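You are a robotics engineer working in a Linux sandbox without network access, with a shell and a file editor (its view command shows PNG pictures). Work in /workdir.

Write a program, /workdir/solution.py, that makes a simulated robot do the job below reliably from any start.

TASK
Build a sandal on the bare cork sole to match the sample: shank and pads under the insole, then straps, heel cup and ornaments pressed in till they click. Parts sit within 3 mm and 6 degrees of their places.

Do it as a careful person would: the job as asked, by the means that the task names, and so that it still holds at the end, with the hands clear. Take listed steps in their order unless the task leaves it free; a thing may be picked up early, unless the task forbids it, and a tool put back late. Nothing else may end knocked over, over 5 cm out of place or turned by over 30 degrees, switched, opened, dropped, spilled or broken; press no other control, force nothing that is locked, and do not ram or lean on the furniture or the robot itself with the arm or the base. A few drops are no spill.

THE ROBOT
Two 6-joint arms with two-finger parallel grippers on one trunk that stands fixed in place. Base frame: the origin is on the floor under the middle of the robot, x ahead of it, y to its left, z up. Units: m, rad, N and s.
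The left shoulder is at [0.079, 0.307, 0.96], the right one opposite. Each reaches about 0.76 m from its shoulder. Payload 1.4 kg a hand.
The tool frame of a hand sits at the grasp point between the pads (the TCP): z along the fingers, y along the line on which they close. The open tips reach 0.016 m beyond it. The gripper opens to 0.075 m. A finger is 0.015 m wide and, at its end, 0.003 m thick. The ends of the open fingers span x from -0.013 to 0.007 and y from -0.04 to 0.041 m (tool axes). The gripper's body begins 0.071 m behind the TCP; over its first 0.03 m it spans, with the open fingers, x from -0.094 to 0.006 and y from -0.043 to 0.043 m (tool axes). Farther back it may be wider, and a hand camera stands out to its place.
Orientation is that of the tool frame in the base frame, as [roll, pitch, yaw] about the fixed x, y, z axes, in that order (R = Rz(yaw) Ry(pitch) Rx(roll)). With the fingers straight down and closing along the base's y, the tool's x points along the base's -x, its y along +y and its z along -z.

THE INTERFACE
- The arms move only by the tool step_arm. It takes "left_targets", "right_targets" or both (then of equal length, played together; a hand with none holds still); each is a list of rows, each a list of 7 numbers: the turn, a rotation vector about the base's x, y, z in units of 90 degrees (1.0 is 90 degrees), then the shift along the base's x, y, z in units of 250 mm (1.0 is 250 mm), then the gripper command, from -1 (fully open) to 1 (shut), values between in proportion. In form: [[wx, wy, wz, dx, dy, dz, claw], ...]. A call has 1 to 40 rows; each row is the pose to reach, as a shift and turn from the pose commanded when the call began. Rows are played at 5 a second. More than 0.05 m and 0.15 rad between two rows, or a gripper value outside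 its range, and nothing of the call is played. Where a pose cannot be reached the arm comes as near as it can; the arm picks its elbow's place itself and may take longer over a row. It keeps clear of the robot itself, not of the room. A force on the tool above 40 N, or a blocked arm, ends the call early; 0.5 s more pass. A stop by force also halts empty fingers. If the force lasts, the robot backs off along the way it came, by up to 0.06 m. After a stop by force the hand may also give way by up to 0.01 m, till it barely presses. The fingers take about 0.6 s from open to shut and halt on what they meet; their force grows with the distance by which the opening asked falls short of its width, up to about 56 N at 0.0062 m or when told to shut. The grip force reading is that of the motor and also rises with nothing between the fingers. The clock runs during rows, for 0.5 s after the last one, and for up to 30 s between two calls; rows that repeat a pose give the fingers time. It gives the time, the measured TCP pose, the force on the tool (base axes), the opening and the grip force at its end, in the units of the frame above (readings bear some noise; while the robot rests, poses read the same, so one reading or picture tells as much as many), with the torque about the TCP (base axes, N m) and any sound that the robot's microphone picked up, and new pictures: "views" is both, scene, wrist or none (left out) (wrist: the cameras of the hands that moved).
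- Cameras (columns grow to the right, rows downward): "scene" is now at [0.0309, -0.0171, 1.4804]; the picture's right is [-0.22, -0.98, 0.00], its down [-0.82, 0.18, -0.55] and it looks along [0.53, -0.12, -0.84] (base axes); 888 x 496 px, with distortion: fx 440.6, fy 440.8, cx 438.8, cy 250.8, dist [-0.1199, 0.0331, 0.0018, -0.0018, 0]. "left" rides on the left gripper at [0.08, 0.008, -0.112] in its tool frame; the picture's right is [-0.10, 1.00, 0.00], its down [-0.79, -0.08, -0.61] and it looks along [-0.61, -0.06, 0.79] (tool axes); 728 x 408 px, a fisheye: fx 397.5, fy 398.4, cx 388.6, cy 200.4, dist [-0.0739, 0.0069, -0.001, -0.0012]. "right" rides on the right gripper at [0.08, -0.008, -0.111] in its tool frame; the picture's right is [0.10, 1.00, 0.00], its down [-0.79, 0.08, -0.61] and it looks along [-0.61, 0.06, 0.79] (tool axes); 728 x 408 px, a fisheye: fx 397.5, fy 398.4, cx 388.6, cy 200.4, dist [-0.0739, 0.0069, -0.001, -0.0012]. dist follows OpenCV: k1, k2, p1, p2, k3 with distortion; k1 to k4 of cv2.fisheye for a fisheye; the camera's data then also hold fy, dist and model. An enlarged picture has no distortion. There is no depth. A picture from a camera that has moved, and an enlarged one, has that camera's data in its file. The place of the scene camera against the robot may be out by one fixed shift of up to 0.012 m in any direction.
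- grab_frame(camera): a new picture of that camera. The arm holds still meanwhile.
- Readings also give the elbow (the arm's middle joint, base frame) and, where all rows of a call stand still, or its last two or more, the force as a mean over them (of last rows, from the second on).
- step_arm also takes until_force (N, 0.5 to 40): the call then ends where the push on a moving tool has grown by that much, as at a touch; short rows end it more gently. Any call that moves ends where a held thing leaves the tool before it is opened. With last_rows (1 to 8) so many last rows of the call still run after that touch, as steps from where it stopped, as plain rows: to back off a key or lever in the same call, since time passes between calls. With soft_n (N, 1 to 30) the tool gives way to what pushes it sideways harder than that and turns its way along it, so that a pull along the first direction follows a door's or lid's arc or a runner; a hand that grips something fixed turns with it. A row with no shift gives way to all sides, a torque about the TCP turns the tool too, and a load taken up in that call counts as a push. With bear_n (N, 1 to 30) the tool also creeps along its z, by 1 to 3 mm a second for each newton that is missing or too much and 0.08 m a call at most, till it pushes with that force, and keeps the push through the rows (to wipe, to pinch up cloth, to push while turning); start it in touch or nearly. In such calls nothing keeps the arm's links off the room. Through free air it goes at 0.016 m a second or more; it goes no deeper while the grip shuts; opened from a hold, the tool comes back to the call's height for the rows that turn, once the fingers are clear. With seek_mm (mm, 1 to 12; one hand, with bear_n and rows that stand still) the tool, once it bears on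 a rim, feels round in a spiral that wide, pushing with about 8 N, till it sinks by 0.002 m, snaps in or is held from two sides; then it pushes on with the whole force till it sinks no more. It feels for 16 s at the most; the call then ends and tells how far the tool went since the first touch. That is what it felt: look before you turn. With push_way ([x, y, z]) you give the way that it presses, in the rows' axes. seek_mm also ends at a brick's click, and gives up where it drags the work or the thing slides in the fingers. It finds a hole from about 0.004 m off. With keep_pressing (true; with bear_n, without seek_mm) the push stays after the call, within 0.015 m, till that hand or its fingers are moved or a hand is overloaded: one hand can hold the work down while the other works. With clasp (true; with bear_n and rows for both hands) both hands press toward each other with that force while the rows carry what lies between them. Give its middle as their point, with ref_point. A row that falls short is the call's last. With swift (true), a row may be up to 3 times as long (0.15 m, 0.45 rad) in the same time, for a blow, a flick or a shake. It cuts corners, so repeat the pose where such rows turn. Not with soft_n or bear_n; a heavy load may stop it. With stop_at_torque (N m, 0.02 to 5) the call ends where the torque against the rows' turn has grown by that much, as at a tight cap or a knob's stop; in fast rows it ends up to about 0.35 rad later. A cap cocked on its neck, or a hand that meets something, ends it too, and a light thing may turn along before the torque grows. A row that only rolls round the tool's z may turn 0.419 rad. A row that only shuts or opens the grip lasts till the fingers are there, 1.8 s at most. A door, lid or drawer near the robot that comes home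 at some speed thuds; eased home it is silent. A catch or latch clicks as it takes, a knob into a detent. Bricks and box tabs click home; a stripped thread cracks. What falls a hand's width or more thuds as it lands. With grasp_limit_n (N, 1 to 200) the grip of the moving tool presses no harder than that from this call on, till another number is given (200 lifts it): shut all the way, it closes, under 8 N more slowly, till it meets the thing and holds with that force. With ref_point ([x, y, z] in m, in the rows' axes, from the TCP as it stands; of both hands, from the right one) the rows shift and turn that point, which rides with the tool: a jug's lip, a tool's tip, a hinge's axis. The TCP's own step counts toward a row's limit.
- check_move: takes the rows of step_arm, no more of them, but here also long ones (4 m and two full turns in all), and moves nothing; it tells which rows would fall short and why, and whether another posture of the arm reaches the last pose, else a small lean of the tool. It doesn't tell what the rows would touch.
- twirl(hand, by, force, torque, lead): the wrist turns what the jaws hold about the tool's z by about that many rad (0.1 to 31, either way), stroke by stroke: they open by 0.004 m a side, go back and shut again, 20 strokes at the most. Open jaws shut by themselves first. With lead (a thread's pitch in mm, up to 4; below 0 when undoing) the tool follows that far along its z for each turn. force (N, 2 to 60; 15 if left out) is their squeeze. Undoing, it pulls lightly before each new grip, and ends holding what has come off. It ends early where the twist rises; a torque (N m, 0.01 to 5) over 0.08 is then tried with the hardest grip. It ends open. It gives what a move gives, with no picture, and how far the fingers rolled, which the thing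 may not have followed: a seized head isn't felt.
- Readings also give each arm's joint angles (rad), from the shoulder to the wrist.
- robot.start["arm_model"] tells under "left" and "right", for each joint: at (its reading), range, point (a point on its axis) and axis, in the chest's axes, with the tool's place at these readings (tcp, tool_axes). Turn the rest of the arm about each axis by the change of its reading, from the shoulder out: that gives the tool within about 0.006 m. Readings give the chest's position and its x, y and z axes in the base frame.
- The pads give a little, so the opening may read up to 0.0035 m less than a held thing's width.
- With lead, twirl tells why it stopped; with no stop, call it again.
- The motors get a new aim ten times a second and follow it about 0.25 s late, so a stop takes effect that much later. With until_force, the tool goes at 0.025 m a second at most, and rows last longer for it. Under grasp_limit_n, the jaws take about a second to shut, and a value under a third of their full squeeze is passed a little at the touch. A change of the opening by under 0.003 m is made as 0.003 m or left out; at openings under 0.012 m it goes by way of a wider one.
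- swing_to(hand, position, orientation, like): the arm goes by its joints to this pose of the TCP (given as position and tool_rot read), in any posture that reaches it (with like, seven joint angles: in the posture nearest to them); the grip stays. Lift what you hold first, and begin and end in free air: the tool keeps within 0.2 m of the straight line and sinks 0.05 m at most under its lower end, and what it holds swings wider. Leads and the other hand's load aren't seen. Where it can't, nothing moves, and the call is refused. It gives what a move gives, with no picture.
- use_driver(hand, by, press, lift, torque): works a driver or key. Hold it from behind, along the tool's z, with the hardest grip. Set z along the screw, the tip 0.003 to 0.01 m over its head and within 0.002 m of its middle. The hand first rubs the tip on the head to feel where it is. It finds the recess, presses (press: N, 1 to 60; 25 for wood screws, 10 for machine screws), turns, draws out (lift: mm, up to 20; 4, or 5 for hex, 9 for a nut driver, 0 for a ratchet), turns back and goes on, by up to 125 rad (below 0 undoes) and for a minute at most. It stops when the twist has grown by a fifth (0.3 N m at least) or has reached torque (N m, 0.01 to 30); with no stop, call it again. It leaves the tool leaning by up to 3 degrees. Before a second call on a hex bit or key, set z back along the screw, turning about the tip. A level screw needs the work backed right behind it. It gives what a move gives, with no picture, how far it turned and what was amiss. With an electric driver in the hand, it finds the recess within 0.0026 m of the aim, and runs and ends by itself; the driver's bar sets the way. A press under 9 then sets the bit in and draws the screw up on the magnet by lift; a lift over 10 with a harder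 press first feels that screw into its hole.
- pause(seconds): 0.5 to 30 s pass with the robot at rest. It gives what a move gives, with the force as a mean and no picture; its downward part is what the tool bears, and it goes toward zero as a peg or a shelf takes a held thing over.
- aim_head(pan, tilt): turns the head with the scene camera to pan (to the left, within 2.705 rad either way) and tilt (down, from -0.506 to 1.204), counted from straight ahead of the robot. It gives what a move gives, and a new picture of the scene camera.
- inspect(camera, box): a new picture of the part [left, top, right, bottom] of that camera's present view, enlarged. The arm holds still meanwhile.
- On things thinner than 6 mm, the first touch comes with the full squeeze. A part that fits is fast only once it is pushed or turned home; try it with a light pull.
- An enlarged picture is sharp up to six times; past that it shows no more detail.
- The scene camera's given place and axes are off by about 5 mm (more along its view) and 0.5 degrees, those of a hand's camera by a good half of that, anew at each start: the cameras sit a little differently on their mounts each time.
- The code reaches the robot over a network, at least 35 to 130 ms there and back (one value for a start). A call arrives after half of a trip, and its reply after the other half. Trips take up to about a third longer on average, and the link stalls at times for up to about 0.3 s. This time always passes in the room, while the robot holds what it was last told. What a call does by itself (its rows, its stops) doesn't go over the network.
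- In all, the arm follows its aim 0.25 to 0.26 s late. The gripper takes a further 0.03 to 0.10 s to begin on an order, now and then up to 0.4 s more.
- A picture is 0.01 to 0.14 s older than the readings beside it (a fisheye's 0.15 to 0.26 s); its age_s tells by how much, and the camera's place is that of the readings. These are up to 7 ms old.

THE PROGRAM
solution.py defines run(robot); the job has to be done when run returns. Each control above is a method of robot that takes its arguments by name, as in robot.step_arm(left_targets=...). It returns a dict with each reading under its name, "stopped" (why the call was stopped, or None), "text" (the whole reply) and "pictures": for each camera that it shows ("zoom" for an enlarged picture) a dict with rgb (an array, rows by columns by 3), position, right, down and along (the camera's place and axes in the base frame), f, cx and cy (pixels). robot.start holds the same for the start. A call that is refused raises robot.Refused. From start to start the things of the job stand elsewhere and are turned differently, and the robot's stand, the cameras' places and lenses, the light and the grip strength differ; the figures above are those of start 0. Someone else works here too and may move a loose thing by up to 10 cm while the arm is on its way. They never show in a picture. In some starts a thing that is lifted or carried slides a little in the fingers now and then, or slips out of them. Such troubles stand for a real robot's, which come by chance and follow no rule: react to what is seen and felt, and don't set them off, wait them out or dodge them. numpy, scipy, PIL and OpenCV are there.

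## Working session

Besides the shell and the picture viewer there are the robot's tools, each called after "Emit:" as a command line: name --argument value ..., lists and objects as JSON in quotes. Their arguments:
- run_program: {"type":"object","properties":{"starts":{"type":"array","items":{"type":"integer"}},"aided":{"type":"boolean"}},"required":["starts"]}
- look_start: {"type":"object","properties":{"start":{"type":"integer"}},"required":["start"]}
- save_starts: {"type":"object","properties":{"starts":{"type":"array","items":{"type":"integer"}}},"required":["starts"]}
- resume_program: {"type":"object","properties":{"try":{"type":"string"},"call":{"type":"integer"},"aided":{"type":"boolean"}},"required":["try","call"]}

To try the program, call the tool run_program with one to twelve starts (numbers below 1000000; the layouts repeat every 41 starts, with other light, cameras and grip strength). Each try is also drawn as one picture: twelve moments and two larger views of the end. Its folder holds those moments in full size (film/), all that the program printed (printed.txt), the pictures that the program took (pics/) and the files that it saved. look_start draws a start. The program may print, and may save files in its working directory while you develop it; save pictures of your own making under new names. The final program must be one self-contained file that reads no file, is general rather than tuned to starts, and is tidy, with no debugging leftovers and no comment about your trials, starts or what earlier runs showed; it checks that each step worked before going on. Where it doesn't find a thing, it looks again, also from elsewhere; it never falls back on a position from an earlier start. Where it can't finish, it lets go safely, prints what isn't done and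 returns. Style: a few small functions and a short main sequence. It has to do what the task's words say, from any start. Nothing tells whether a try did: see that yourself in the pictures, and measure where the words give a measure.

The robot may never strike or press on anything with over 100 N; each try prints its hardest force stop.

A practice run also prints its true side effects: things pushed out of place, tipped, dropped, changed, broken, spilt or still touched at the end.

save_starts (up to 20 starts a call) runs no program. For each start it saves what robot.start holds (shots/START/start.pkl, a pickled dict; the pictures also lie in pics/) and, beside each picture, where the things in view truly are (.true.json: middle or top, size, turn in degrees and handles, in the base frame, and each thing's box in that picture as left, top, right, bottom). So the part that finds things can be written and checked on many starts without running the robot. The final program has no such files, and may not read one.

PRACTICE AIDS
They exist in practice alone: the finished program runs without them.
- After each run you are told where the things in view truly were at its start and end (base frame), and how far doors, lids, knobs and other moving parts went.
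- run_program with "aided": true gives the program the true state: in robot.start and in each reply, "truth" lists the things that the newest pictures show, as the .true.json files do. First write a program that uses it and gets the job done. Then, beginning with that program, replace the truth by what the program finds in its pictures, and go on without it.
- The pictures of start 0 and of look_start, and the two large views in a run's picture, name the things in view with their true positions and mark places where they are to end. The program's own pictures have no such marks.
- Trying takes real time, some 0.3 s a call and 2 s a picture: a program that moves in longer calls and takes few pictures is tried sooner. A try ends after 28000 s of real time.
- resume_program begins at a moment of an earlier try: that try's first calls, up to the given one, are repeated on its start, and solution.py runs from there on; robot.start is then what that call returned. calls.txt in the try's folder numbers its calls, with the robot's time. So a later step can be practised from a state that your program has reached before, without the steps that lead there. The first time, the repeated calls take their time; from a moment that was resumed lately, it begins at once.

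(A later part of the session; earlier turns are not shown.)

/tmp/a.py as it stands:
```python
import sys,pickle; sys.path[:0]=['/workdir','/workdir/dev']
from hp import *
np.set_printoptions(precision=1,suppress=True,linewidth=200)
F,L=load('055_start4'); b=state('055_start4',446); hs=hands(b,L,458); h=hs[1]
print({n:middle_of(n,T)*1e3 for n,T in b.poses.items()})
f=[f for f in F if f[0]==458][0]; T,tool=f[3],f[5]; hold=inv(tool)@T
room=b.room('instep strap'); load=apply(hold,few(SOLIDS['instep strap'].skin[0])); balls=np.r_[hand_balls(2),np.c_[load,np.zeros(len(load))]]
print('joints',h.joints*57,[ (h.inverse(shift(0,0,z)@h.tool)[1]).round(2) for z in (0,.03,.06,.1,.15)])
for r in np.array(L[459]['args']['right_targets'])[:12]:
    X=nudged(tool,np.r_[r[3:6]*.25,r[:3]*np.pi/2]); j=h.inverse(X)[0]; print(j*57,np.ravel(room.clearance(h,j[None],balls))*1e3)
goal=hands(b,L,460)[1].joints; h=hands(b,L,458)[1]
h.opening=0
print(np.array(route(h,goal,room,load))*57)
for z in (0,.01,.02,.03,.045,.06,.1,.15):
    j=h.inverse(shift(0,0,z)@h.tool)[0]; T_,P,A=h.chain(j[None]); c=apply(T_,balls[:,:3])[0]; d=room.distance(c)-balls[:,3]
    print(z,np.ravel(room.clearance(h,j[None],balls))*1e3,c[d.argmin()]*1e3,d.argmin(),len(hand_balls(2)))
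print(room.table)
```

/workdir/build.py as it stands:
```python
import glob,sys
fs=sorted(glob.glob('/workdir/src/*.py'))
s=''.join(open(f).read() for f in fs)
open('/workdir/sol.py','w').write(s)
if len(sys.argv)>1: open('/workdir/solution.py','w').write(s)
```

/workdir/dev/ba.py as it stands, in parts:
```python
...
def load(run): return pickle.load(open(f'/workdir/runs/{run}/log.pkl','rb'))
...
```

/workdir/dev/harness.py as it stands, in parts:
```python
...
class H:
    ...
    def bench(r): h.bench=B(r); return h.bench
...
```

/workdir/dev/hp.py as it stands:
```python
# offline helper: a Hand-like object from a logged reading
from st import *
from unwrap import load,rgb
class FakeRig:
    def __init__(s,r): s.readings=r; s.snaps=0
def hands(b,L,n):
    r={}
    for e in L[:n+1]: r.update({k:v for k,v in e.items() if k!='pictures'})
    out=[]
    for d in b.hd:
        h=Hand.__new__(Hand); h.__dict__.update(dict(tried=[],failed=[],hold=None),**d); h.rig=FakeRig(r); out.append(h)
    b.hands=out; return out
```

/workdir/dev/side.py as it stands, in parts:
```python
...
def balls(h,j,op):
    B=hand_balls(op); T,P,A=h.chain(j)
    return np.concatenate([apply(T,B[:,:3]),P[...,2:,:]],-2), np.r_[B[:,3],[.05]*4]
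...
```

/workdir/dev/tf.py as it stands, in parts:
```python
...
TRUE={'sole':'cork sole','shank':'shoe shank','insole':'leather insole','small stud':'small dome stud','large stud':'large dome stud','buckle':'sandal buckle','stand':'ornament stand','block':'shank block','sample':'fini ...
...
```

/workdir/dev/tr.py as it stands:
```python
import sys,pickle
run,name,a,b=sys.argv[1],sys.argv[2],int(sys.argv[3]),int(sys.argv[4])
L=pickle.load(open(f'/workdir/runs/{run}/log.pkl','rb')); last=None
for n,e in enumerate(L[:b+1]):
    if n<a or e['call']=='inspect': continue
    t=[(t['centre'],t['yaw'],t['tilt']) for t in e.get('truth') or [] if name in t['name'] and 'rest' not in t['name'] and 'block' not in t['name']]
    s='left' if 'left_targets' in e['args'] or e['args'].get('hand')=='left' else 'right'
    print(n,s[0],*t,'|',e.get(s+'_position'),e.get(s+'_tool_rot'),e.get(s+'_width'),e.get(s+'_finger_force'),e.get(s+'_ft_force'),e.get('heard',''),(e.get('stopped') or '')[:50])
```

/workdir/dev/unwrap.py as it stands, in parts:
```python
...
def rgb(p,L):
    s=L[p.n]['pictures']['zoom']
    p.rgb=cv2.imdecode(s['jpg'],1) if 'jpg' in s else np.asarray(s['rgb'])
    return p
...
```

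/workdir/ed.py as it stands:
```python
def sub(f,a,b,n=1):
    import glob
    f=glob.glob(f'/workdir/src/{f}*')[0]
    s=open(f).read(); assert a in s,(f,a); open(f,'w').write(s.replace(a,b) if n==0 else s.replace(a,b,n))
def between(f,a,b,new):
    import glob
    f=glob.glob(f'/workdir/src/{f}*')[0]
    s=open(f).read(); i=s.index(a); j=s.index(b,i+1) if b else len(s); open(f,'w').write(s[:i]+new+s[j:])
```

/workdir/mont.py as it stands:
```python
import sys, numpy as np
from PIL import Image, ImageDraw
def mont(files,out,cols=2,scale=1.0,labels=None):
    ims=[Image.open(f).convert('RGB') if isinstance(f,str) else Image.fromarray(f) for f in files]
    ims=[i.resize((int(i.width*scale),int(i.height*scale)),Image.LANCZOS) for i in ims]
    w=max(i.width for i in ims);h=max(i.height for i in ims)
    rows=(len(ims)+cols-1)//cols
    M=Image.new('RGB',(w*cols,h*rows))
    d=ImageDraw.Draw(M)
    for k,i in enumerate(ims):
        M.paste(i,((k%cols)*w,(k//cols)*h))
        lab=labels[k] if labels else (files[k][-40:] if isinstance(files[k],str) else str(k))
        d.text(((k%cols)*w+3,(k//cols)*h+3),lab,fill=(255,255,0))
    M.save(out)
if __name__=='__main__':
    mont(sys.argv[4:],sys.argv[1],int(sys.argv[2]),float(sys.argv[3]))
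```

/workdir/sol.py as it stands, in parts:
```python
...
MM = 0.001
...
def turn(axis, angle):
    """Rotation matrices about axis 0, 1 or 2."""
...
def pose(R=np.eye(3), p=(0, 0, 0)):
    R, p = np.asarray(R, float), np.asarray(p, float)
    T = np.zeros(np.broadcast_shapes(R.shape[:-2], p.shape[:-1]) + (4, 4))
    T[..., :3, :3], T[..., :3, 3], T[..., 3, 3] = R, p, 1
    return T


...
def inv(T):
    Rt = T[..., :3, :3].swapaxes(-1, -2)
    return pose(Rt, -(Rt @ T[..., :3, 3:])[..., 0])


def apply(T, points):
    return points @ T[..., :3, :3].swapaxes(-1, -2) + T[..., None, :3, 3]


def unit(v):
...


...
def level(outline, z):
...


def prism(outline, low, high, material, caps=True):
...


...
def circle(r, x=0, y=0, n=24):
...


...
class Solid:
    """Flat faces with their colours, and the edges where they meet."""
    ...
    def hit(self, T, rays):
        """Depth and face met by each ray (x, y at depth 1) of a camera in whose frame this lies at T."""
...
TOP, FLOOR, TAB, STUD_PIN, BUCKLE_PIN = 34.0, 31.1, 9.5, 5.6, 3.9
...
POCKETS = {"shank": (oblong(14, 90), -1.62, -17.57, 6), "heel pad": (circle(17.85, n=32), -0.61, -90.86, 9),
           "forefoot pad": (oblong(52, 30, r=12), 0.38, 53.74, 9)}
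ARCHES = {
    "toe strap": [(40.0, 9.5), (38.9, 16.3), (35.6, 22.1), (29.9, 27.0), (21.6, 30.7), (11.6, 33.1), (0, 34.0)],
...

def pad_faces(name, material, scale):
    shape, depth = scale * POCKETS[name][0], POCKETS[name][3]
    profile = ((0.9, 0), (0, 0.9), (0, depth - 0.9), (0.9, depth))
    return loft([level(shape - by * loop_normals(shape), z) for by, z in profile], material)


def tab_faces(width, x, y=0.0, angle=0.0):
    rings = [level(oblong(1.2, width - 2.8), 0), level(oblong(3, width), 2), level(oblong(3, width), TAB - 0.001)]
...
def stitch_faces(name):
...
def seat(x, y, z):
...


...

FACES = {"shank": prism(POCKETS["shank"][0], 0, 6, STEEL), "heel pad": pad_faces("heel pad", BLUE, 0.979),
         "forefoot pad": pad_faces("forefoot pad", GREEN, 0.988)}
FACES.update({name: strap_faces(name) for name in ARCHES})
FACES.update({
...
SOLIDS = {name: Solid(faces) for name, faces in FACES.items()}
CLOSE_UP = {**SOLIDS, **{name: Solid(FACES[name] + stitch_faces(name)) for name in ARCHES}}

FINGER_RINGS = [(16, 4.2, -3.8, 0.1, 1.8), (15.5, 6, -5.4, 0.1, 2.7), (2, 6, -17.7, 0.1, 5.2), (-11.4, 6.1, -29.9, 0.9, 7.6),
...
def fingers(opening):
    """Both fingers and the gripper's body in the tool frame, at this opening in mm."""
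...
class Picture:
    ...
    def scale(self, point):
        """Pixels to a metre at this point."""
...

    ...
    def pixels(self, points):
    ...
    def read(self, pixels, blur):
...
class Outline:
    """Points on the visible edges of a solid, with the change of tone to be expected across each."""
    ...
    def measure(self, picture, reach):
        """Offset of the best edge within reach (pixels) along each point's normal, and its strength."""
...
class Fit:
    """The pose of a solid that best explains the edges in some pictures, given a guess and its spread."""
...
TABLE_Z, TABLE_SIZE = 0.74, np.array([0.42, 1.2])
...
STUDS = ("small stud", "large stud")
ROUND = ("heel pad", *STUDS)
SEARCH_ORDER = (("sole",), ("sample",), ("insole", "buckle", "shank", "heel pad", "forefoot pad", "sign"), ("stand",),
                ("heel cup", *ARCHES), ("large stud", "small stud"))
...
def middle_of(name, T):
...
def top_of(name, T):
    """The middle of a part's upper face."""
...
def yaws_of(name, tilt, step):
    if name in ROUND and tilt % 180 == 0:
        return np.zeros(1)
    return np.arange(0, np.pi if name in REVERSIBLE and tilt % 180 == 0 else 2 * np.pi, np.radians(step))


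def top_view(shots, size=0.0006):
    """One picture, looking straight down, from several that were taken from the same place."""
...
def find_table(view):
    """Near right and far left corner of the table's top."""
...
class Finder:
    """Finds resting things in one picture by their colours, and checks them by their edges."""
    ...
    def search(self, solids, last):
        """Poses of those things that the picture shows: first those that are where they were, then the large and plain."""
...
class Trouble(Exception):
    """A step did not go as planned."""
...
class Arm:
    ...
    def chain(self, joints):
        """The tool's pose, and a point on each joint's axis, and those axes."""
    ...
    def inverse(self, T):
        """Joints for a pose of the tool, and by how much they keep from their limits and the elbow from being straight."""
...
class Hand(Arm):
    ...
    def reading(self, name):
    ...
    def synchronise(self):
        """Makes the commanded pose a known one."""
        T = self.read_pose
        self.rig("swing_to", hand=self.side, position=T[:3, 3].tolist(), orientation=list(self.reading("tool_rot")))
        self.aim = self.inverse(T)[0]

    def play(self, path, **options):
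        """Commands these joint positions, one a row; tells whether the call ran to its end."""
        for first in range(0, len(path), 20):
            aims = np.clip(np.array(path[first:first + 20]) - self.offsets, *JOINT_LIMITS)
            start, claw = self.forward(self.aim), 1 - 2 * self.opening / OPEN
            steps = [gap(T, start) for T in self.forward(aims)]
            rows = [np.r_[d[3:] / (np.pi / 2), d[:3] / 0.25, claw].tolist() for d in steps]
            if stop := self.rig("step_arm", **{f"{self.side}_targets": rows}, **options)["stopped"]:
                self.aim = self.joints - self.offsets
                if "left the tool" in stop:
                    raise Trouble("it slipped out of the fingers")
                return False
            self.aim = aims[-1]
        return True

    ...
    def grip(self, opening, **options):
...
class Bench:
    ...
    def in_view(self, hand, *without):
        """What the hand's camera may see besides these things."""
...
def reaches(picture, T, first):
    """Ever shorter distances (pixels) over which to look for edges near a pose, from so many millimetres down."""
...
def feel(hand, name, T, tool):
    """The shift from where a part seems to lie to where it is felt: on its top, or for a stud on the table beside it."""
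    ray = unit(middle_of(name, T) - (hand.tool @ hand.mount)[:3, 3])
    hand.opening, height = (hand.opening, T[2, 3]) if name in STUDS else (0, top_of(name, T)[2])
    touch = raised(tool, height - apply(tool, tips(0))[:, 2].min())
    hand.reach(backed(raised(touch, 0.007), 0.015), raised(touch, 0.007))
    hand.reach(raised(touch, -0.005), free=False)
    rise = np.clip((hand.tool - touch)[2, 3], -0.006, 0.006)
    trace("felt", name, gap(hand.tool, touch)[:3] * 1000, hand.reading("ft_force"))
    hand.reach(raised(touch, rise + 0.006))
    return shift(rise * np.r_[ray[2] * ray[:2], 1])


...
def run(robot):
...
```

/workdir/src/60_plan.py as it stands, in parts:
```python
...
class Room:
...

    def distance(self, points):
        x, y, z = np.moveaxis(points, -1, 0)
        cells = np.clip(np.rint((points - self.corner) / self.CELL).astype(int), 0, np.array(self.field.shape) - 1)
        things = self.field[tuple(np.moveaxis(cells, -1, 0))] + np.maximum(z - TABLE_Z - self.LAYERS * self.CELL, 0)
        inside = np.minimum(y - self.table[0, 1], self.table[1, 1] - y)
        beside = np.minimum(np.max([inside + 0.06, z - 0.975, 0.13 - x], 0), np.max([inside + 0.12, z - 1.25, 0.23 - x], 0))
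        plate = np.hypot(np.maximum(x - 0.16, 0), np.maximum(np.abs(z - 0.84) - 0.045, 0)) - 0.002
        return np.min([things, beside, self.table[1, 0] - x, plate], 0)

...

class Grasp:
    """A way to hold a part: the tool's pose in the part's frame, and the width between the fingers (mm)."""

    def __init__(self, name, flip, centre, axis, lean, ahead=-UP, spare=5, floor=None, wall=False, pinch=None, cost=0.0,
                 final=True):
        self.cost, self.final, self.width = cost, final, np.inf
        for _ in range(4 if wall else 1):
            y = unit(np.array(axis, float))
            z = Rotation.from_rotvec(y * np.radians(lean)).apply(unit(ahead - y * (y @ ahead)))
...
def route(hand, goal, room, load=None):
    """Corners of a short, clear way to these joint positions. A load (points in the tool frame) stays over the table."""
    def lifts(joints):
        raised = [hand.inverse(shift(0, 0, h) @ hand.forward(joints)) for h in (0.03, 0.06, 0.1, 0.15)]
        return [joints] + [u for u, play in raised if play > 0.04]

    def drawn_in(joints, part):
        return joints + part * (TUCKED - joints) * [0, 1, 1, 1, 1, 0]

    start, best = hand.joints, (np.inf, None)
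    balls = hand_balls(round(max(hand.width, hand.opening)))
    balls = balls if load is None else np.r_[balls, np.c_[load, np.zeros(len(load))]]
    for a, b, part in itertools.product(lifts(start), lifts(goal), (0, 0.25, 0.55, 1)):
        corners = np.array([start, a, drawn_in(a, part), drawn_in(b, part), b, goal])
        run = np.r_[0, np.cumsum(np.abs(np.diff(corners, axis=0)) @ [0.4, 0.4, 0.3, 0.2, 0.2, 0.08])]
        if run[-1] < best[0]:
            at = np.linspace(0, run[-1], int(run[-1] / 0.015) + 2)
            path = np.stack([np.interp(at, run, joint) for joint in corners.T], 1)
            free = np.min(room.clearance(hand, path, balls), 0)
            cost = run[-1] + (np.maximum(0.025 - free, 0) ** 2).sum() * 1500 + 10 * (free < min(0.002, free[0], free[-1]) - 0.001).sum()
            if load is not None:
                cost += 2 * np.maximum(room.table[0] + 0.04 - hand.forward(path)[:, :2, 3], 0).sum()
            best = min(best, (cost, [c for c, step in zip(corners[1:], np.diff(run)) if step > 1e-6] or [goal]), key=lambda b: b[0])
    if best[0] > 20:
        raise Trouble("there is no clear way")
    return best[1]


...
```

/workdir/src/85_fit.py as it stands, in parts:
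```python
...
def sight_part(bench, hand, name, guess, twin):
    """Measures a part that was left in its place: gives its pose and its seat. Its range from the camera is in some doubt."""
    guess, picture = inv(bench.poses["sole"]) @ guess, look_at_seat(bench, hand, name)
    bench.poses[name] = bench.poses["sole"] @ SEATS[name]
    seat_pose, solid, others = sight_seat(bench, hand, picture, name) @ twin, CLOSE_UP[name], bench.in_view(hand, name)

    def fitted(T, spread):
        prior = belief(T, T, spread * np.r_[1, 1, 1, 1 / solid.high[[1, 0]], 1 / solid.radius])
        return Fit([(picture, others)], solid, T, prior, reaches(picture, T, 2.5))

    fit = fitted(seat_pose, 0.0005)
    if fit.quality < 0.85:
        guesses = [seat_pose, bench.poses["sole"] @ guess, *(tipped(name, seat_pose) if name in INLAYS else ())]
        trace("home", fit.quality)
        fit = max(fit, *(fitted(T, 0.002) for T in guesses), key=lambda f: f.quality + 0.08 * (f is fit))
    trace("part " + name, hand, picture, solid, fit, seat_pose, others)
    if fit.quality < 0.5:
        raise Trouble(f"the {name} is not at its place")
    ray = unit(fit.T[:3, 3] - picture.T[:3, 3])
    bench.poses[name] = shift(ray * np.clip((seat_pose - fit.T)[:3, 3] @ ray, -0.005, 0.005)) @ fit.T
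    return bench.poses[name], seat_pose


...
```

```bash
cd /workdir; for d in runs/055*; do grep -h "\] sole \[" $d/trace.txt | sed -E 's/ +/ /g; s/\[ /[/g' | cut -c1-420; done; python3 dev/tr.py 055_start4 sign 0 1;  python3 dev/tr.py 055_start4 stand 0 1; cat dev/tf.py | head -40
```

```text
[51] sole [-6.2 3. 0. ] sample [-5.8 2.4 -0.6] insole [-9.3 4.6 0. ] heel p [-2.8 7.1 0.5] forefo [-5.4 7. 0.5] buckle [-5.1 1. 0.3] shank [-4.5 5.6 0. ] block [-4.5 5.6 0. ] stand [-3.2 -0.8 0. ] instep [-5.5 -1.2 -0. ] heel c [-6.2 2.8 1.3] toe st [-5.5 1.3 -0. ] wide s [-6.7 3.4 -0. ] large [-6.4 1.9 0.2] small [-6.6 2.6 0.2]
[48] sole [2. -10. 0.] sample [1.7 -9.6 -0.6] insole [-1.3 -9.4 0. ] shank [2.3 -8.1 0. ] block [2.3 -8.1 0. ] heel p [2. -8. 0.5] forefo [0.9 -9.2 0.5] buckle [4.6 -12.1 0.3] stand [5.4 -13.1 0. ] wide s [2.8 -11.8 -0. ] heel c [3.4 -11.9 1.3] toe st [2.1 -10.6 -0. ] instep [4.9 -12.4 -0. ] small [2.6 -11.3 0.2] large [3.6 -12.3 0.2]
[48] sole [1.8 4.5 0. ] sample [2.7 3.3 -0.6] insole [2. 5.2 0. ] heel p [2.9 3.6 0.5] forefo [3.1 3.5 0.5] shank [3. 4.5 0. ] block [3. 4.5 0. ] buckle [-1.7 2.5 0.3] stand [-3.4 4. 0. ] wide s [-1.9 0.9 -0. ] toe st [1.3 3.4 -0. ] instep [-2.4 3.3 -0. ] heel c [-0.7 4.3 1.3] small [-0.6 5.4 0.2] large [-2.3 5.5 0.2]
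[51] sole [-0.7 4.3 0. ] sample [0.6 4.8 -0.6] insole [-1.9 6.5 0. ] heel p [0.7 7.8 0.5] forefo [1. 7.1 0.5] buckle [3. 1.2 0.3] shank [1.3 6.8 0. ] block [1.3 6.8 0. ] stand [1.3 2.7 0. ] instep [1. -0.1 -0. ] wide s [0.6 5.8 -0. ] heel c [4.4 -0.5 1.3] toe st [1.2 2.9 -0. ] large [0.3 0.9 0.2] small [2.4 -1.3 0.2]
[46] sole [6.6 12.5 0. ] sample [5.7 13.3 -0.6] insole [1.7 9.1 0. ] heel p [-0.9 10. 0.5] forefo [1.9 10.6 0.5] buckle [2.5 15.1 0.3] shank [-2.2 9.5 0. ] block [-2.2 9.5 0. ] instep [7.1 12.6 -0. ] wide s [4.3 12.2 -0. ] toe st [3.7 13.5 -0. ] heel c [4. 12.5 1.3] small [2.3 13.1 0.2]
[59] sample [-12.3 2. -0.6] heel p [-14.9 0.3 0.5] forefo [-13.2 1.7 0.5] stand [-16.4 6.4 0. ] heel c [-14.2 4.6 1.3] wide s [-18.7 7.1 -0. ] instep [-16.9 8.2 -0. ] toe st [-15.1 2.8 -0. ] small [-15.9 4.1 0.2] sole [-10.6 3.1 0. ]
[48] sole [9.8 9.4 0. ] sample [10. 9.5 -0.6] insole [10. 11.7 0. ] forefo [12.3 10.6 0.5] heel p [9.8 10.6 0.5] shank [13.7 12.8 0. ] block [13.7 12.8 0. ] buckle [11.9 4.2 0.3] heel c [10.1 7.5 1.3] instep [8. 8. -0.] wide s [8. 7.9 -0.4] toe st [9. 8.9 -0. ] large [8.6 6.3 0.2] small [11.3 6.1 0.2]
[51] sole [-2.8 16.2 0. ] sample [-2.6 15.6 -0.6] insole [-6.2 14.8 0. ] heel p [-5.9 15. 0.5] forefo [-6.5 14.2 0.5] shank [-5.5 15.5 0. ] block [-5.5 15.5 0. ] buckle [-6.2 16.8 0.3] stand [-5.5 16.5 0. ] toe st [-3.5 16.6 -0. ] wide s [-2.4 15.5 -0. ] heel c [-3.4 15.5 1.3] instep [-2.5 13.9 -0. ] large [-5.8 16.2 0.2] small [-4.6 15.8 0.2]
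0 r | [0.2767, -0.4411, 0.9625] [-3.129, 0.0, 3.136] 0.075 0.1 [-0.6, 0.2, -0.5]  
1 l | [0.3027, 0.1382, 0.9656] [-3.133, 0.0, 3.138] 0.075 0.0 [0.2, -0.3, 0.5]  
0 r ([0.513, -0.265, 0.749], -67.0, 0) | [0.2767, -0.4411, 0.9625] [-3.129, 0.0, 3.136] 0.075 0.1 [-0.6, 0.2, -0.5]  
1 l ([0.513, -0.265, 0.749], -67.0, 0) | [0.3027, 0.1382, 0.9656] [-3.133, 0.0, 3.138] 0.075 0.0 [0.2, -0.3, 0.5]  
from ba import *
import time
TRUE={'sole':'cork sole','shank':'shoe shank','insole':'leather insole','small stud':'small dome stud','large stud':'large dome stud','buckle':'sandal buckle','stand':'ornament stand','block':'shank block','sample':'finished sandal'}
def truth_of(L):
    d={}
    for e in L:
        for t in e.get('truth',[]): d[t['name']]=t
    return d
if __name__=='__main__':
  ims=[]
  for r in sys.argv[1:]:
    d,T,tr=pickle.load(open(f'/workdir/v/top_{r}.pkl','rb')); v=Picture(d,T)
    t=time.time(); tab=find_table(v); F=Finder(v,tab); im=v.rgb.copy(); sc={}
    f0=F.find
    def find(n,*a):
        x=f0(n,*a); sc[n]=x[0]; return x
    F.find=find
    P=F.search(SOLIDS,{}); out=[]; off=middle_of('sole',P['sole'])-tr['cork sole']['centre'] if 'sole' in P else 0
    for n in sum(SEARCH_ORDER,()):
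        k=[x for kk,x in tr.items() if kk.startswith(TRUE.get(n,n)) or (n=='sign' and 'sign' in kk)]
        e=np.linalg.norm((middle_of(n,P[n])-k[0]['centre']-off)[:2])*1e3 if k and n in P else -1
        out.append(f"{n[:8]} {sc[n]:.2f}/{e:.0f}{'' if n in P and e<8 else ' !!'}")
        if n in P:
            for x in Outline(v,SOLIDS[n],P[n],(),400).pixels: cv2.circle(im,tuple(x.astype(int)),1,(0,255,0),-1)
    print(r,tab.ravel(),round(time.time()-t),'s',' | '.join(out))
    a=v.pixels(np.c_[tab,[.74,.74]]).astype(int); cv2.rectangle(im,tuple(a[0]),tuple(a[1]),(255,0,0),2)
    ims.append(im[100:1300])
  mont(ims,'/workdir/v/m.png',2,0.33)
```

```bash
cd /workdir; cat > dev/tf2.py <<'E'
import sys,pickle,glob,time; sys.path[:0]=['/workdir','/workdir/dev']
from sol import *
from tf import TRUE
from mont import mont
np.set_printoptions(precision=2,suppress=True,linewidth=200)
ims=[]
for r in sys.argv[1:]:
    L=pickle.load(open(f'/workdir/runs/{r}/log.pkl','rb')); tr={}
    shots=[dict(e['pictures']['zoom'],rgb=cv2.imdecode(e['pictures']['zoom']['jpg'],1)) for e in L if e['call']=='inspect' and e['args']['camera']=='scene'][:9]
    for e in L[:18]:
        for t in e.get('truth') or []: tr.setdefault(t['name'],t)
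    v=top_view(shots); t=time.time(); tab=find_table(v); F=Finder(v,tab); im=v.rgb.copy(); sc={}; f0=F.find
    def find(n,*a):
        x=f0(n,*a); sc[n]=x[0]; return x
    F.find=find
    P=F.search({n:SOLIDS[n] for n in sum(SEARCH_ORDER,())},{}); out=[]; off=middle_of('sole',P['sole'])-tr['cork sole']['centre'] if 'sole' in P else 0
    for n in sum(SEARCH_ORDER,()):
        k=[x for kk,x in tr.items() if kk.startswith(TRUE.get(n,n)) or (n=='sign' and 'sign' in kk)]
        e=np.linalg.norm((middle_of(n,P[n])-k[0]['centre']-off)[:2])*1e3 if k and n in P else -1
        if not(n in P and 0<=e<10) or n in('sign','stand'): out.append(f"{n[:8]} {sc[n]:.2f}/{e:.0f}{'' if n in P and e<10 else ' !!'}")
        if n in P:
            for x in Outline(v,SOLIDS[n],P[n],(),400).pixels: cv2.circle(im,tuple(x.astype(int)),1,(0,255,0),-1)
    print(r,tab.ravel(),round(time.time()-t),'s',' | '.join(out),flush=True)
    a=v.pixels(np.c_[tab,[.74,.74]]).astype(int); cv2.rectangle(im,tuple(a[0]),tuple(a[1]),(255,0,0),2)
    ims.append(im[100:1300])
mont(ims[:4],'/workdir/v/m.png',1 if len(ims)<3 else 2,0.5 if len(ims)<3 else .33)
E
python3 dev/tf2.py 055_start4 055_start7
```

```text
055_start4 [ 0.28 -0.48  0.7   0.72] 19 s sign 0.78/-1 | stand 0.06/-1 !! | large st 0.15/-1 !!
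055_start7 [ 0.24 -0.52  0.66  0.68] 16 s sole 0.16/-1 !! | sample 0.56/19 !! | insole 0.04/-1 !! | buckle 0.38/-1 !! | shank 0.00/-1 !! | heel pad 0.96/19 !! | forefoot 0.70/18 !! | sign 0.00/-1 !! | stand 0.65/23 !! | heel cup 0.70/20 !! | toe stra 0.86/20 !! | wide str 0.69/25 !! | instep s 0.68/24 !! | large st 0.01/-1 !! | small st 0.74/21 !!
```

View /workdir/v/m.png

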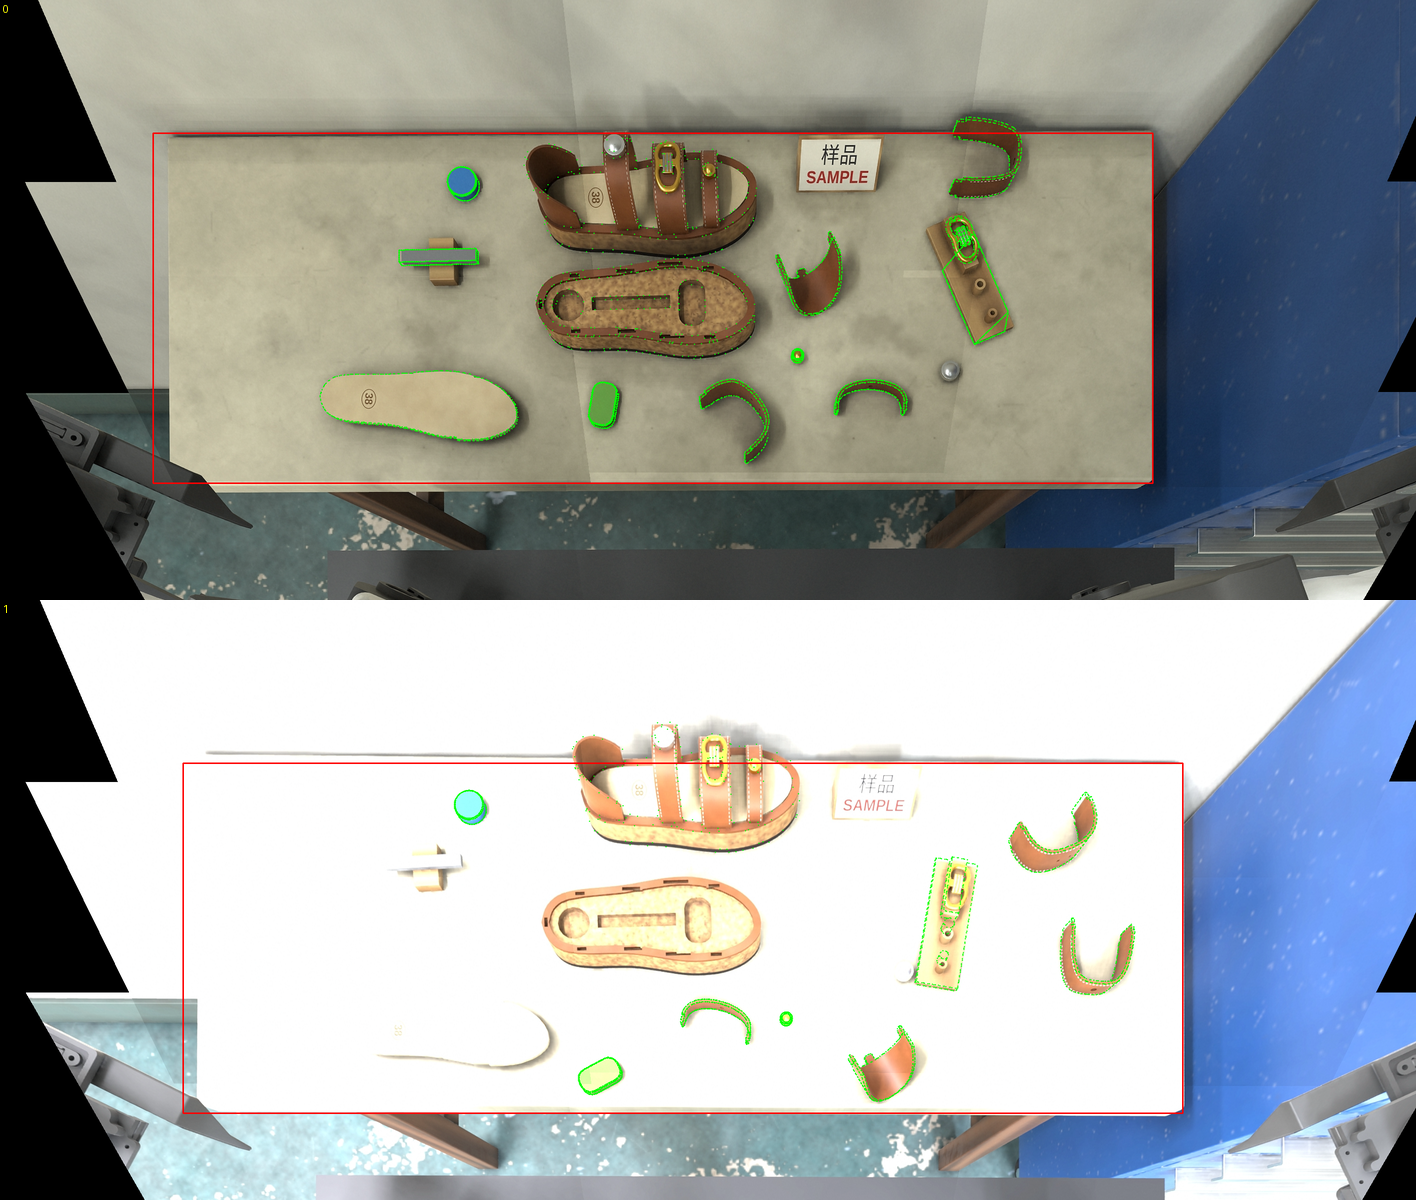

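```bash
cd /workdir; cp -r src bak/src_055; cat ed.py; grep -n "clearance(" src/*.py | cut -c1-150; cat > /tmp/e.py <<'E'
import sys; sys.path.insert(0,'/workdir')
from ed import *
sub('50','''            if stop := self.rig("step_arm", **{f"{self.side}_targets": rows}, **options)["stopped"]:
                self.aim = self.joints - self.offsets
                if "left the tool" in stop:
                    raise Trouble("it slipped out of the fingers")
                return False
            self.aim = aims[-1]
''','''            reply, self.aim = self.rig("step_arm", **{f"{self.side}_targets": rows}, **options), aims[-1]
            if reply["stopped"] or "out of reach" in reply["text"]:
                self.synchronise()
                if "left the tool" in reply["text"]:
                    raise Trouble("it slipped out of the fingers")
                return False
''')
sub('50','''        self.rig("swing_to", hand=self.side, position=T[:3, 3].tolist(), orientation=list(self.reading("tool_rot")))
        self.aim = self.inverse(T)[0]
''','''        self.aim = self.inverse(T)[0]
        self.rig("swing_to", hand=self.side, position=T[:3, 3].tolist(), orientation=list(self.reading("tool_rot")))
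''')
sub('20','''def pad_faces(name, material, scale):''','''def pad_faces(name, scale=1.0):''')
sub('20','''for by, z in profile], material)


def tab''','''for by, z in profile], PADS[name])


def tab''')
sub('20','''FACES = {"shank": prism(POCKETS["shank"][0], 0, 6, STEEL), "heel pad": pad_faces("heel pad", BLUE, 0.979),
         "forefoot pad": pad_faces("forefoot pad", GREEN, 0.988)}
''','''FACES = {"shank": prism(POCKETS["shank"][0], 0, 6, STEEL), **{name: pad_faces(name) for name in PADS}}
''')
sub('20','''ARCHES = {''','''PADS = {"heel pad": BLUE, "forefoot pad": GREEN}
ARCHES = {''')
sub('20','''CLOSE_UP = {**SOLIDS, **{name: Solid(FACES[name] + stitch_faces(name)) for name in ARCHES}}
''','''CLOSE_UP = {**SOLIDS, **{name: Solid(FACES[name] + stitch_faces(name)) for name in ARCHES},
            **{name: Solid(pad_faces(name, 0.982)) for name in PADS}}
''')
sub('85','''@ twin, CLOSE_UP[name], bench.in_view(hand, name)''','''@ twin, SOLIDS[name], bench.in_view(hand, name)''')
sub('80','''    hand.opening, height = (hand.opening, T[2, 3]) if name in STUDS else (0, top_of(name, T)[2])
''','''    opening, height = (hand.opening, T[2, 3]) if name in STUDS else (0, top_of(name, T)[2])
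    hand.grip(opening)
''')
sub('40','''("insole", "buckle", "shank", "heel pad", "forefoot pad", "sign"), ("stand",),''','''("insole", "buckle", "shank", *PADS), ("stand",), ("sign",),''')
sub('40','''    if name in ROUND and tilt % 180 == 0:''','''    if name == "sign" or name in ROUND and tilt % 180 == 0:''')
between('60','    def distance(self, points):','class Grasp:','''    def distances(self, points):
        """From the things, from the surroundings and from the table's top."""
        x, y, z = np.moveaxis(points, -1, 0)
        cells = np.clip(np.rint((points - self.corner) / self.CELL).astype(int), 0, np.array(self.field.shape) - 1)
        things = self.field[tuple(np.moveaxis(cells, -1, 0))] + np.maximum(z - TABLE_Z - self.LAYERS * self.CELL, 0)
        inside = np.minimum(y - self.table[0, 1], self.table[1, 1] - y)
        beside = np.minimum(np.max([inside + 0.06, z - 0.975, 0.13 - x], 0), np.max([inside + 0.12, z - 1.25, 0.23 - x], 0))
        plate = np.hypot(np.maximum(x - 0.16, 0), np.maximum(np.abs(z - 0.84) - 0.045, 0)) - 0.002
        return np.array([things, np.min([beside, self.table[1, 0] - x, plate], 0), z - TABLE_Z])

    def distance(self, points):
        return self.distances(points)[:2].min(0)

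    def clearances(self, arm, joints, balls):
        """The least of each of those distances for an arm in these postures."""
        T, points, axes = arm.chain(joints)
        links = np.stack([points[:, 2], points[:, 2:4].mean(1), points[:, 3], points[:, 4] + 0.062 * axes[:, 4],
                          points[:, 4] - 0.04 * axes[:, 4]], 1)
        centres = np.concatenate([apply(T, balls[:, :3]), links], 1).astype(np.float32)
        return (self.distances(centres) - np.r_[balls[:, 3], 0.055, 0.05, 0.05, 0.04, 0.04]).min(-1)

    def clearance(self, arm, joints, balls):
        """Least distance of an arm from everything but the table, and its least height over that."""
        things, around, height = self.clearances(arm, joints, balls)
        return np.minimum(things, around), height


''')
sub('60','''            free = np.min(room.clearance(hand, path, balls), 0)
            cost = run[-1] + (np.maximum(0.025 - free, 0) ** 2).sum() * 1500 + 10 * (free < min(0.002, free[0], free[-1]) - 0.001).sum()
''','''            free = room.clearances(hand, path, balls).T
            ends = np.minimum(free[0], free[-1])
            margins = np.minimum((0.035, 0.025, 0.025), ends + (1, 0.01, 1))
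            cost = run[-1] + 800 * (np.maximum(margins - free, 0) ** 2).sum() + 10 * (free < np.minimum(ends, 0.002) - 0.001).sum()
''')
E
python3 /tmp/e.py; python3 build.py; python3 /tmp/a.py | sed -n 15,22p
```

```text
def sub(f,a,b,n=1):
    import glob
    f=glob.glob(f'/workdir/src/{f}*')[0]
    s=open(f).read(); assert a in s,(f,a); open(f,'w').write(s.replace(a,b) if n==0 else s.replace(a,b,n))
def between(f,a,b,new):
    import glob
    f=glob.glob(f'/workdir/src/{f}*')[0]
    s=open(f).read(); i=s.index(a); j=s.index(b,i+1) if b else len(s); open(f,'w').write(s[:i]+new+s[j:])
src/60_plan.py:49:    def clearance(self, arm, joints, balls):
src/60_plan.py:173:        free, height = room.clearance(arm, joints, hand_balls(opening))
src/60_plan.py:174:        free = np.minimum(free, room.clearance(arm, hover, hand_balls(opening)[-4:])[0])
src/60_plan.py:311:            free = np.min(room.clearance(hand, path, balls), 0)
src/60_plan.py:328:    free, above = room.clearance(hand, joints, hand_balls(OPEN))
src/80_work.py:19:        clear = (play > 0.03) & (bench.room().clearance(hand, hovers, hand_balls(hand.opening))[0] > 0.01)
[[ -5.7  37.   78.1  44.2  34.6 -79.7]
 [ 18.3  29.7  93.2  64.3  32.6  61.7]
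 [ 18.3  50.   86.2  57.2  43.4  61.7]
 [ 18.3  53.9  86.6  52.8  43.4  61.7]]
0 [-18.5  15.7] [ 710.5 -247.4  782.3] 123 119
0.01 [-18.5  25.7] [ 710.5 -247.4  792.3] 123 119
0.02 [-18.5  35.7] [ 710.5 -247.4  802.3] 123 119
0.03 [-18.5  45.7] [ 710.5 -247.4  812.3] 123 119
```

```bash
cd /workdir; cat > dev/t_flip.py <<'E'
import sys,re,glob; sys.path[:0]=['/workdir','/workdir/dev']
from unwrap import *
from mont import mont
np.set_printoptions(precision=2,suppress=True,linewidth=200)
def relief(p,solid,T,others):
    o=Outline(p,solid,T,others,500); inner=o.on.all(0)
    return o.measure(p,3)[1][inner].mean() if inner.any() else 0
ims=[]
for d in sorted(sum((glob.glob(f'/workdir/runs/{p}*') for p in sys.argv[1:]),[])):
    F,L=load(d.split('/')[-1])
    for n,what,p,T,G,tool,w in F:
        if what in STUDS and np.linalg.norm(T[:3,3]-tool[:3,3])<.075 and p.scale(T[:3,3])>6000:
            rgb(p,L); others=[(fingers(round(w,1)),tool)]; out=[]
            tl=[t['tilt'] for t in L[n].get('truth') or [] if t['name'].startswith(what[:5]+' dome')]
            for flip in (0,1):
                X=T@seat(0,0,8.1)@pose(turn(0,np.pi*flip))@seat(0,0,-8.1)
                f=Fit([(p,others)],SOLIDS[what],X,[.002,.002,.002,.01,.01,.1],reaches(p,X,1.5))
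                out+=[f.quality,relief(p,SOLIDS[what],f.T,others)]
            print(d.split('/')[-1],n,what,tl,'elev %.2f'%unit(p.T[:3,3]-T[:3,3])[2],np.array(out))
            m=p.pixels(middle_of(what,T)); h=int(p.scale(T[:3,3])*.016); ims.append(cv2.resize(cv2.getRectSubPix(p.rgb,(2*h,2*h),tuple(map(float,m))),(200,200)))
mont(ims[:24],'/workdir/v/m.png',6,1)
E
python3 dev/t_flip.py 043 051 052 055
```

```text
051_start5 556 small stud [0] elev 0.87 [0.97 0.48 0.96 0.47]
051_start5 661 large stud [0] elev 0.72 [0.97 0.37 0.96 0.38]
051_start5 663 large stud [0] elev 0.73 [0.97 0.38 0.95 0.36]
052_start4 586 small stud [0] elev 0.71 [0.93 0.43 0.9  0.47]
052_start6 410 small stud [0] elev 0.30 [0.85 0.36 0.42 0.4 ]
052_start6 412 small stud [0] elev 0.28 [0.87 0.36 0.42 0.41]
052_start6 414 small stud [0] elev 0.32 [0.89 0.4  0.49 0.44]
052_start6 416 small stud [0] elev 0.31 [0.86 0.38 0.46 0.41]
052_start6 558 large stud [0] elev 0.66 [0.96 0.39 0.96 0.42]
052_start6 718 large stud [0] elev 0.83 [0.96 0.41 0.94 0.35]
052_start8 464 small stud [0] elev 0.86 [0.94 0.49 0.93 0.45]
055_start0 554 small stud [180] elev 0.73 [0.   0.06 0.   0.07]
055_start0 573 small stud [180] elev 0.72 [0.91 0.14 0.97 0.38]
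055_start0 626 small stud [163] elev 0.81 [0.77 0.33 0.89 0.54]
055_start0 628 small stud [163] elev 0.78 [0.75 0.3  0.95 0.48]
055_start0 630 small stud [163] elev 0.78 [0.79 0.3  0.94 0.48]
055_start0 701 small stud [131] elev 0.82 [0.42 0.23 0.38 0.07]
055_start0 707 small stud [131] elev 0.70 [0.58 0.14 0.58 0.09]
055_start2 439 small stud [0] elev 0.82 [0.96 0.44 0.96 0.48]
055_start2 522 large stud [0] elev 1.00 [0.96 0.47 0.94 0.13]
055_start4 568 small stud [0] elev 0.72 [0.91 0.46 0.9  0.47]
055_start8 484 small stud [0] elev 0.93 [0.93 0.42 0.93 0.35]
055_start8 547 large stud [0] elev 0.86 [0.96 0.36 0.95 0.39]
055_start9 797 small stud [0] elev 0.65 [0.96 0.42 0.89 0.43]
055_start9 836 small stud [0] elev 0.63 [0.95 0.38 0.87 0.44]
055_start9 838 small stud [0] elev 0.63 [0.95 0.38 0.89 0.41]
055_start9 840 small stud [0] elev 0.64 [0.95 0.39 0.89 0.42]
055_start9 842 small stud [0] elev 0.64 [0.95 0.38 0.89 0.41]
055_start9 844 small stud [0] elev 0.64 [0.95 0.38 0.88 0.4 ]
```

View /workdir/v/m.png

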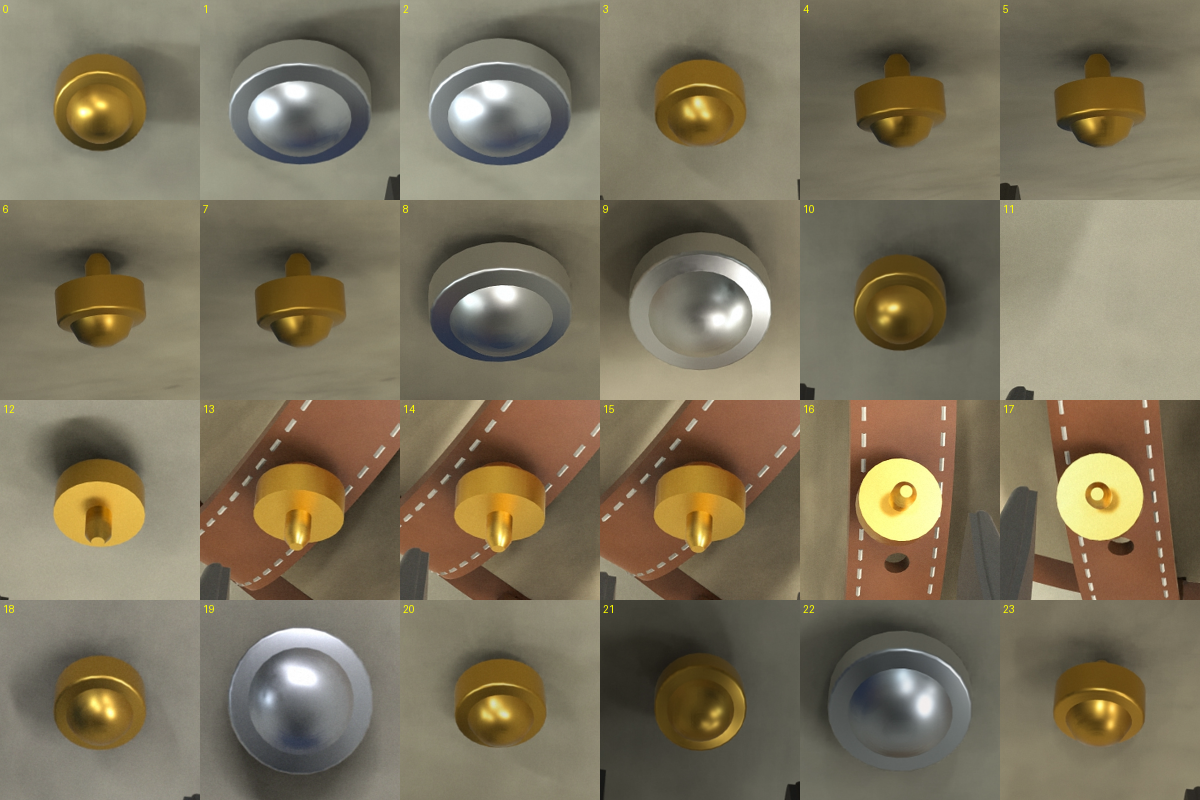

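```bash
cd /workdir; cat > dev/t_flip.py <<'E'
import sys,re,glob; sys.path[:0]=['/workdir','/workdir/dev']
from unwrap import *
np.set_printoptions(precision=3,suppress=True,linewidth=200)
def uneven(p,name,T,others):
    solid=SOLIDS[name]; r=solid.high[0]/MM
    pts=np.concatenate([level(circle(k*r,n=40),STUD_PIN) for k in (.5,.62,.74,.86)])*MM
    px=p.pixels(apply(T,pts)); rays=(px-p.centre)/p.f; z,face=solid.hit(inv(p.T)@T,rays)
    ok=np.abs(z-apply(inv(p.T)@T,pts)[:,2])<.3*MM
    for s,P in others: ok&=s.hit(inv(p.T)@P,rays)[0]>z
    b=p.read(px[None,ok],0.8)[0,:,0] if ok.any() else [0]
    return np.diff(np.percentile(b,[10,90]))[0],np.diff(np.percentile(b,[25,75]))[0],ok.sum()
for d in sorted(sum((glob.glob(f'/workdir/runs/{p}*') for p in sys.argv[1:]),[])):
    F,L=load(d.split('/')[-1]); last=None
    for n,what,p,T,G,tool,w in F:
        name=what.replace('hold ','')
        if name in STUDS and np.linalg.norm(T[:3,3]-tool[:3,3])<.12 and p.scale(T[:3,3])>1500 and (what,p.scale(T[:3,3])>6000)!=last:
            last=(what,p.scale(T[:3,3])>6000)
            rgb(p,L); others=[(fingers(round(w,1)),tool)]; out=[]
            tl=[t['tilt'] for t in L[n].get('truth') or [] if t['name'].startswith(name[:5]+' dome')]
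            X=T@seat(0,0,8.1)@pose(turn(0,np.pi*(T[2,2]>0)))@seat(0,0,-8.1)
            f=Fit([(p,others)],SOLIDS[name],X,[.002,.002,.002,.01,.01,.1],reaches(p,X,1.5))
            print(name[:5],tl,'%.0f'%(p.scale(T[:3,3])/1e3),'elev %.2f'%unit(p.T[:3,3]-T[:3,3])[2],np.array([f.quality,*uneven(p,name,f.T,others)]),d.split('/')[-1],n,what[:4])
E
python3 dev/t_flip.py 052 055 | sort -k5,5 | awk '{print}' | sort -t'[' -k3.8 | cut -c1-90 | head -90
```

```text
small [90] 3 elev 0.80 [0.93 0.   0.   0.  ] 052_start4 692 smal
small [180] 12 elev 0.73 [  0.      0.016   0.009 137.   ] 055_start0 554 smal
small [163] 4 elev 0.66 [  0.938   0.03    0.013 134.   ] 055_start0 616 smal
small [131] 3 elev 0.78 [  0.656   0.032   0.016 160.   ] 055_start0 705 smal
small [180] 11 elev 0.72 [  0.969   0.041   0.013 137.   ] 055_start0 573 smal
small [131] 12 elev 0.82 [  0.417   0.043   0.029 152.   ] 055_start0 701 smal
small [131] 11 elev 0.70 [  0.583   0.044   0.021 148.   ] 055_start0 707 smal
small [180] 3 elev 0.78 [  0.948   0.045   0.02  142.   ] 055_start0 571 smal
small [163] 11 elev 0.81 [  0.893   0.051   0.013 134.   ] 055_start0 626 smal
small [179] 5 elev 0.66 [  0.785   0.064   0.028 135.   ] 055_start0 583 hold
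small [178] 4 elev 0.44 [  0.828   0.103   0.085 135.   ] 055_start0 639 hold
small [131] 3 elev 0.88 [  0.511   0.132   0.035 135.   ] 055_start0 699 smal
small [0] 3 elev 0.94 [  0.927   0.133   0.049 156.   ] 052_start8 462 smal
small [0] 11 elev 0.86 [  0.926   0.137   0.063 147.   ] 052_start8 464 smal
small [0] 3 elev 0.78 [  0.966   0.154   0.104 142.   ] 052_start4 584 smal
small [0] 3 elev 0.89 [  0.958   0.157   0.096 153.   ] 055_start9 834 smal
small [0] 3 elev 0.78 [  0.955   0.161   0.064 141.   ] 055_start0 552 smal
small [0] 12 elev 0.65 [  0.893   0.166   0.076 137.   ] 055_start9 797 smal
small [0] 3 elev 0.79 [  0.953   0.168   0.092 142.   ] 055_start4 566 smal
small [179] 14 elev 0.66 [  0.974   0.17    0.063 136.   ] 055_start0 581 hold
small [0] 12 elev 0.71 [  0.901   0.171   0.1   137.   ] 052_start4 586 smal
small [155] 14 elev 0.73 [  0.93    0.183   0.117 136.   ] 055_start0 637 hold
small [0] 12 elev 0.30 [  0.42    0.183   0.129 135.   ] 052_start6 410 smal
small [0] 12 elev 0.72 [  0.897   0.194   0.112 138.   ] 055_start4 568 smal
small [0] 3 elev 0.45 [  0.723   0.216   0.137 137.   ] 052_start6 408 smal
small [0] 11 elev 0.82 [  0.961   0.226   0.143 144.   ] 055_start2 439 smal
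small [0] 12 elev 0.63 [  0.867   0.227   0.073 136.   ] 055_start9 836 smal
small [0] 12 elev 0.93 [  0.926   0.231   0.091 154.   ] 055_start8 484 smal
large [0] 3 elev 0.87 [  0.948   0.237   0.092 160.   ] 055_start8 545 larg
large [0] 3 elev 1.00 [  0.942   0.282   0.133 160.   ] 055_start2 520 larg
large [0] 11 elev 0.86 [  0.954   0.284   0.115 158.   ] 055_start8 547 larg
large [0] 3 elev 0.87 [  0.956   0.303   0.117 160.   ] 052_start6 716 larg
large [0] 11 elev 1.00 [  0.945   0.311   0.154 160.   ] 055_start2 522 larg
large [0] 4 elev 0.51 [  0.871   0.316   0.201 138.   ] 055_start2 248 larg
small [0] 3 elev 0.47 [  0.466   0.324   0.159 136.   ] 052_start6 161 smal
large [0] 11 elev 0.83 [  0.941   0.329   0.095 155.   ] 052_start6 718 larg
large [0] 2 elev 1.00 [  0.97    0.353   0.195 160.   ] 052_start6 362 larg
small [2] 4 elev 0.22 [  0.399   0.358   0.134 136.   ] 052_start6 422 hold
large [1] 5 elev 0.61 [  0.941   0.38    0.199 140.   ] 052_start6 565 hold
small [0] 3 elev 0.55 [  0.806   0.381   0.249 137.   ] 055_start9 259 smal
small [0] 3 elev 0.97 [  0.906   0.386   0.161 160.   ] 055_start8 482 smal
large [0] 3 elev 0.71 [  0.97    0.391   0.18  149.   ] 052_start6 556 larg
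small [0] 3 elev 0.98 [  0.969   0.394   0.193 160.   ] 055_start2 345 smal
small [6] 14 elev 0.21 [  0.417   0.4     0.281 135.   ] 052_start6 420 hold
small [9] 14 elev 0.62 [  0.797   0.406   0.266 136.   ] 052_start4 593 hold
large [0] 11 elev 0.66 [  0.955   0.413   0.162 145.   ] 052_start6 558 larg
small [0] 13 elev 0.89 [  0.935   0.456   0.342 146.   ] 055_start8 495 hold
large [3] 14 elev 0.64 [  0.629   0.467   0.225 139.   ] 052_start6 706 hold
small [2] 5 elev 0.62 [  0.701   0.494   0.235 136.   ] 052_start4 595 hold
large [1] 5 elev 0.78 [  0.934   0.504   0.259 152.   ] 052_start6 724 hold
large [1] 5 elev 0.98 [  0.678   0.504   0.371 160.   ] 055_start2 534 hold
small [4] 5 elev 0.76 [  0.889   0.505   0.304 140.   ] 052_start8 470 hold
small [2] 5 elev 0.87 [  0.953   0.509   0.364 146.   ] 055_start8 498 hold
large [1] 14 elev 0.78 [  0.911   0.518   0.392 151.   ] 052_start6 722 hold
large [5] 13 elev 0.99 [  0.942   0.52    0.397 160.   ] 055_start2 531 hold
large [1] 5 elev 0.81 [  0.921   0.524   0.238 154.   ] 055_start8 558 hold
small [2] 5 elev 0.57 [  0.765   0.535   0.192 136.   ] 055_start9 807 hold
small [0] 14 elev 0.81 [  0.956   0.542   0.242 140.   ] 052_start8 468 hold
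small [1] 14 elev 0.58 [  0.749   0.548   0.23  134.   ] 055_start9 805 hold
small [1] 5 elev 0.64 [  0.792   0.55    0.197 136.   ] 055_start4 579 hold
small [1] 14 elev 0.64 [  0.851   0.55    0.21  136.   ] 055_start4 577 hold
large [5] 14 elev 0.81 [  0.925   0.554   0.296 154.   ] 055_start8 556 hold
large [1] 14 elev 0.58 [  0.875   0.565   0.186 140.   ] 052_start6 563 hold
small [13] 5 elev 0.77 [  0.706   0.567   0.346 137.   ] 055_start2 449 hold
small [14] 14 elev 0.76 [  0.696   0.608   0.314 139.   ] 055_start2 447 hold
```

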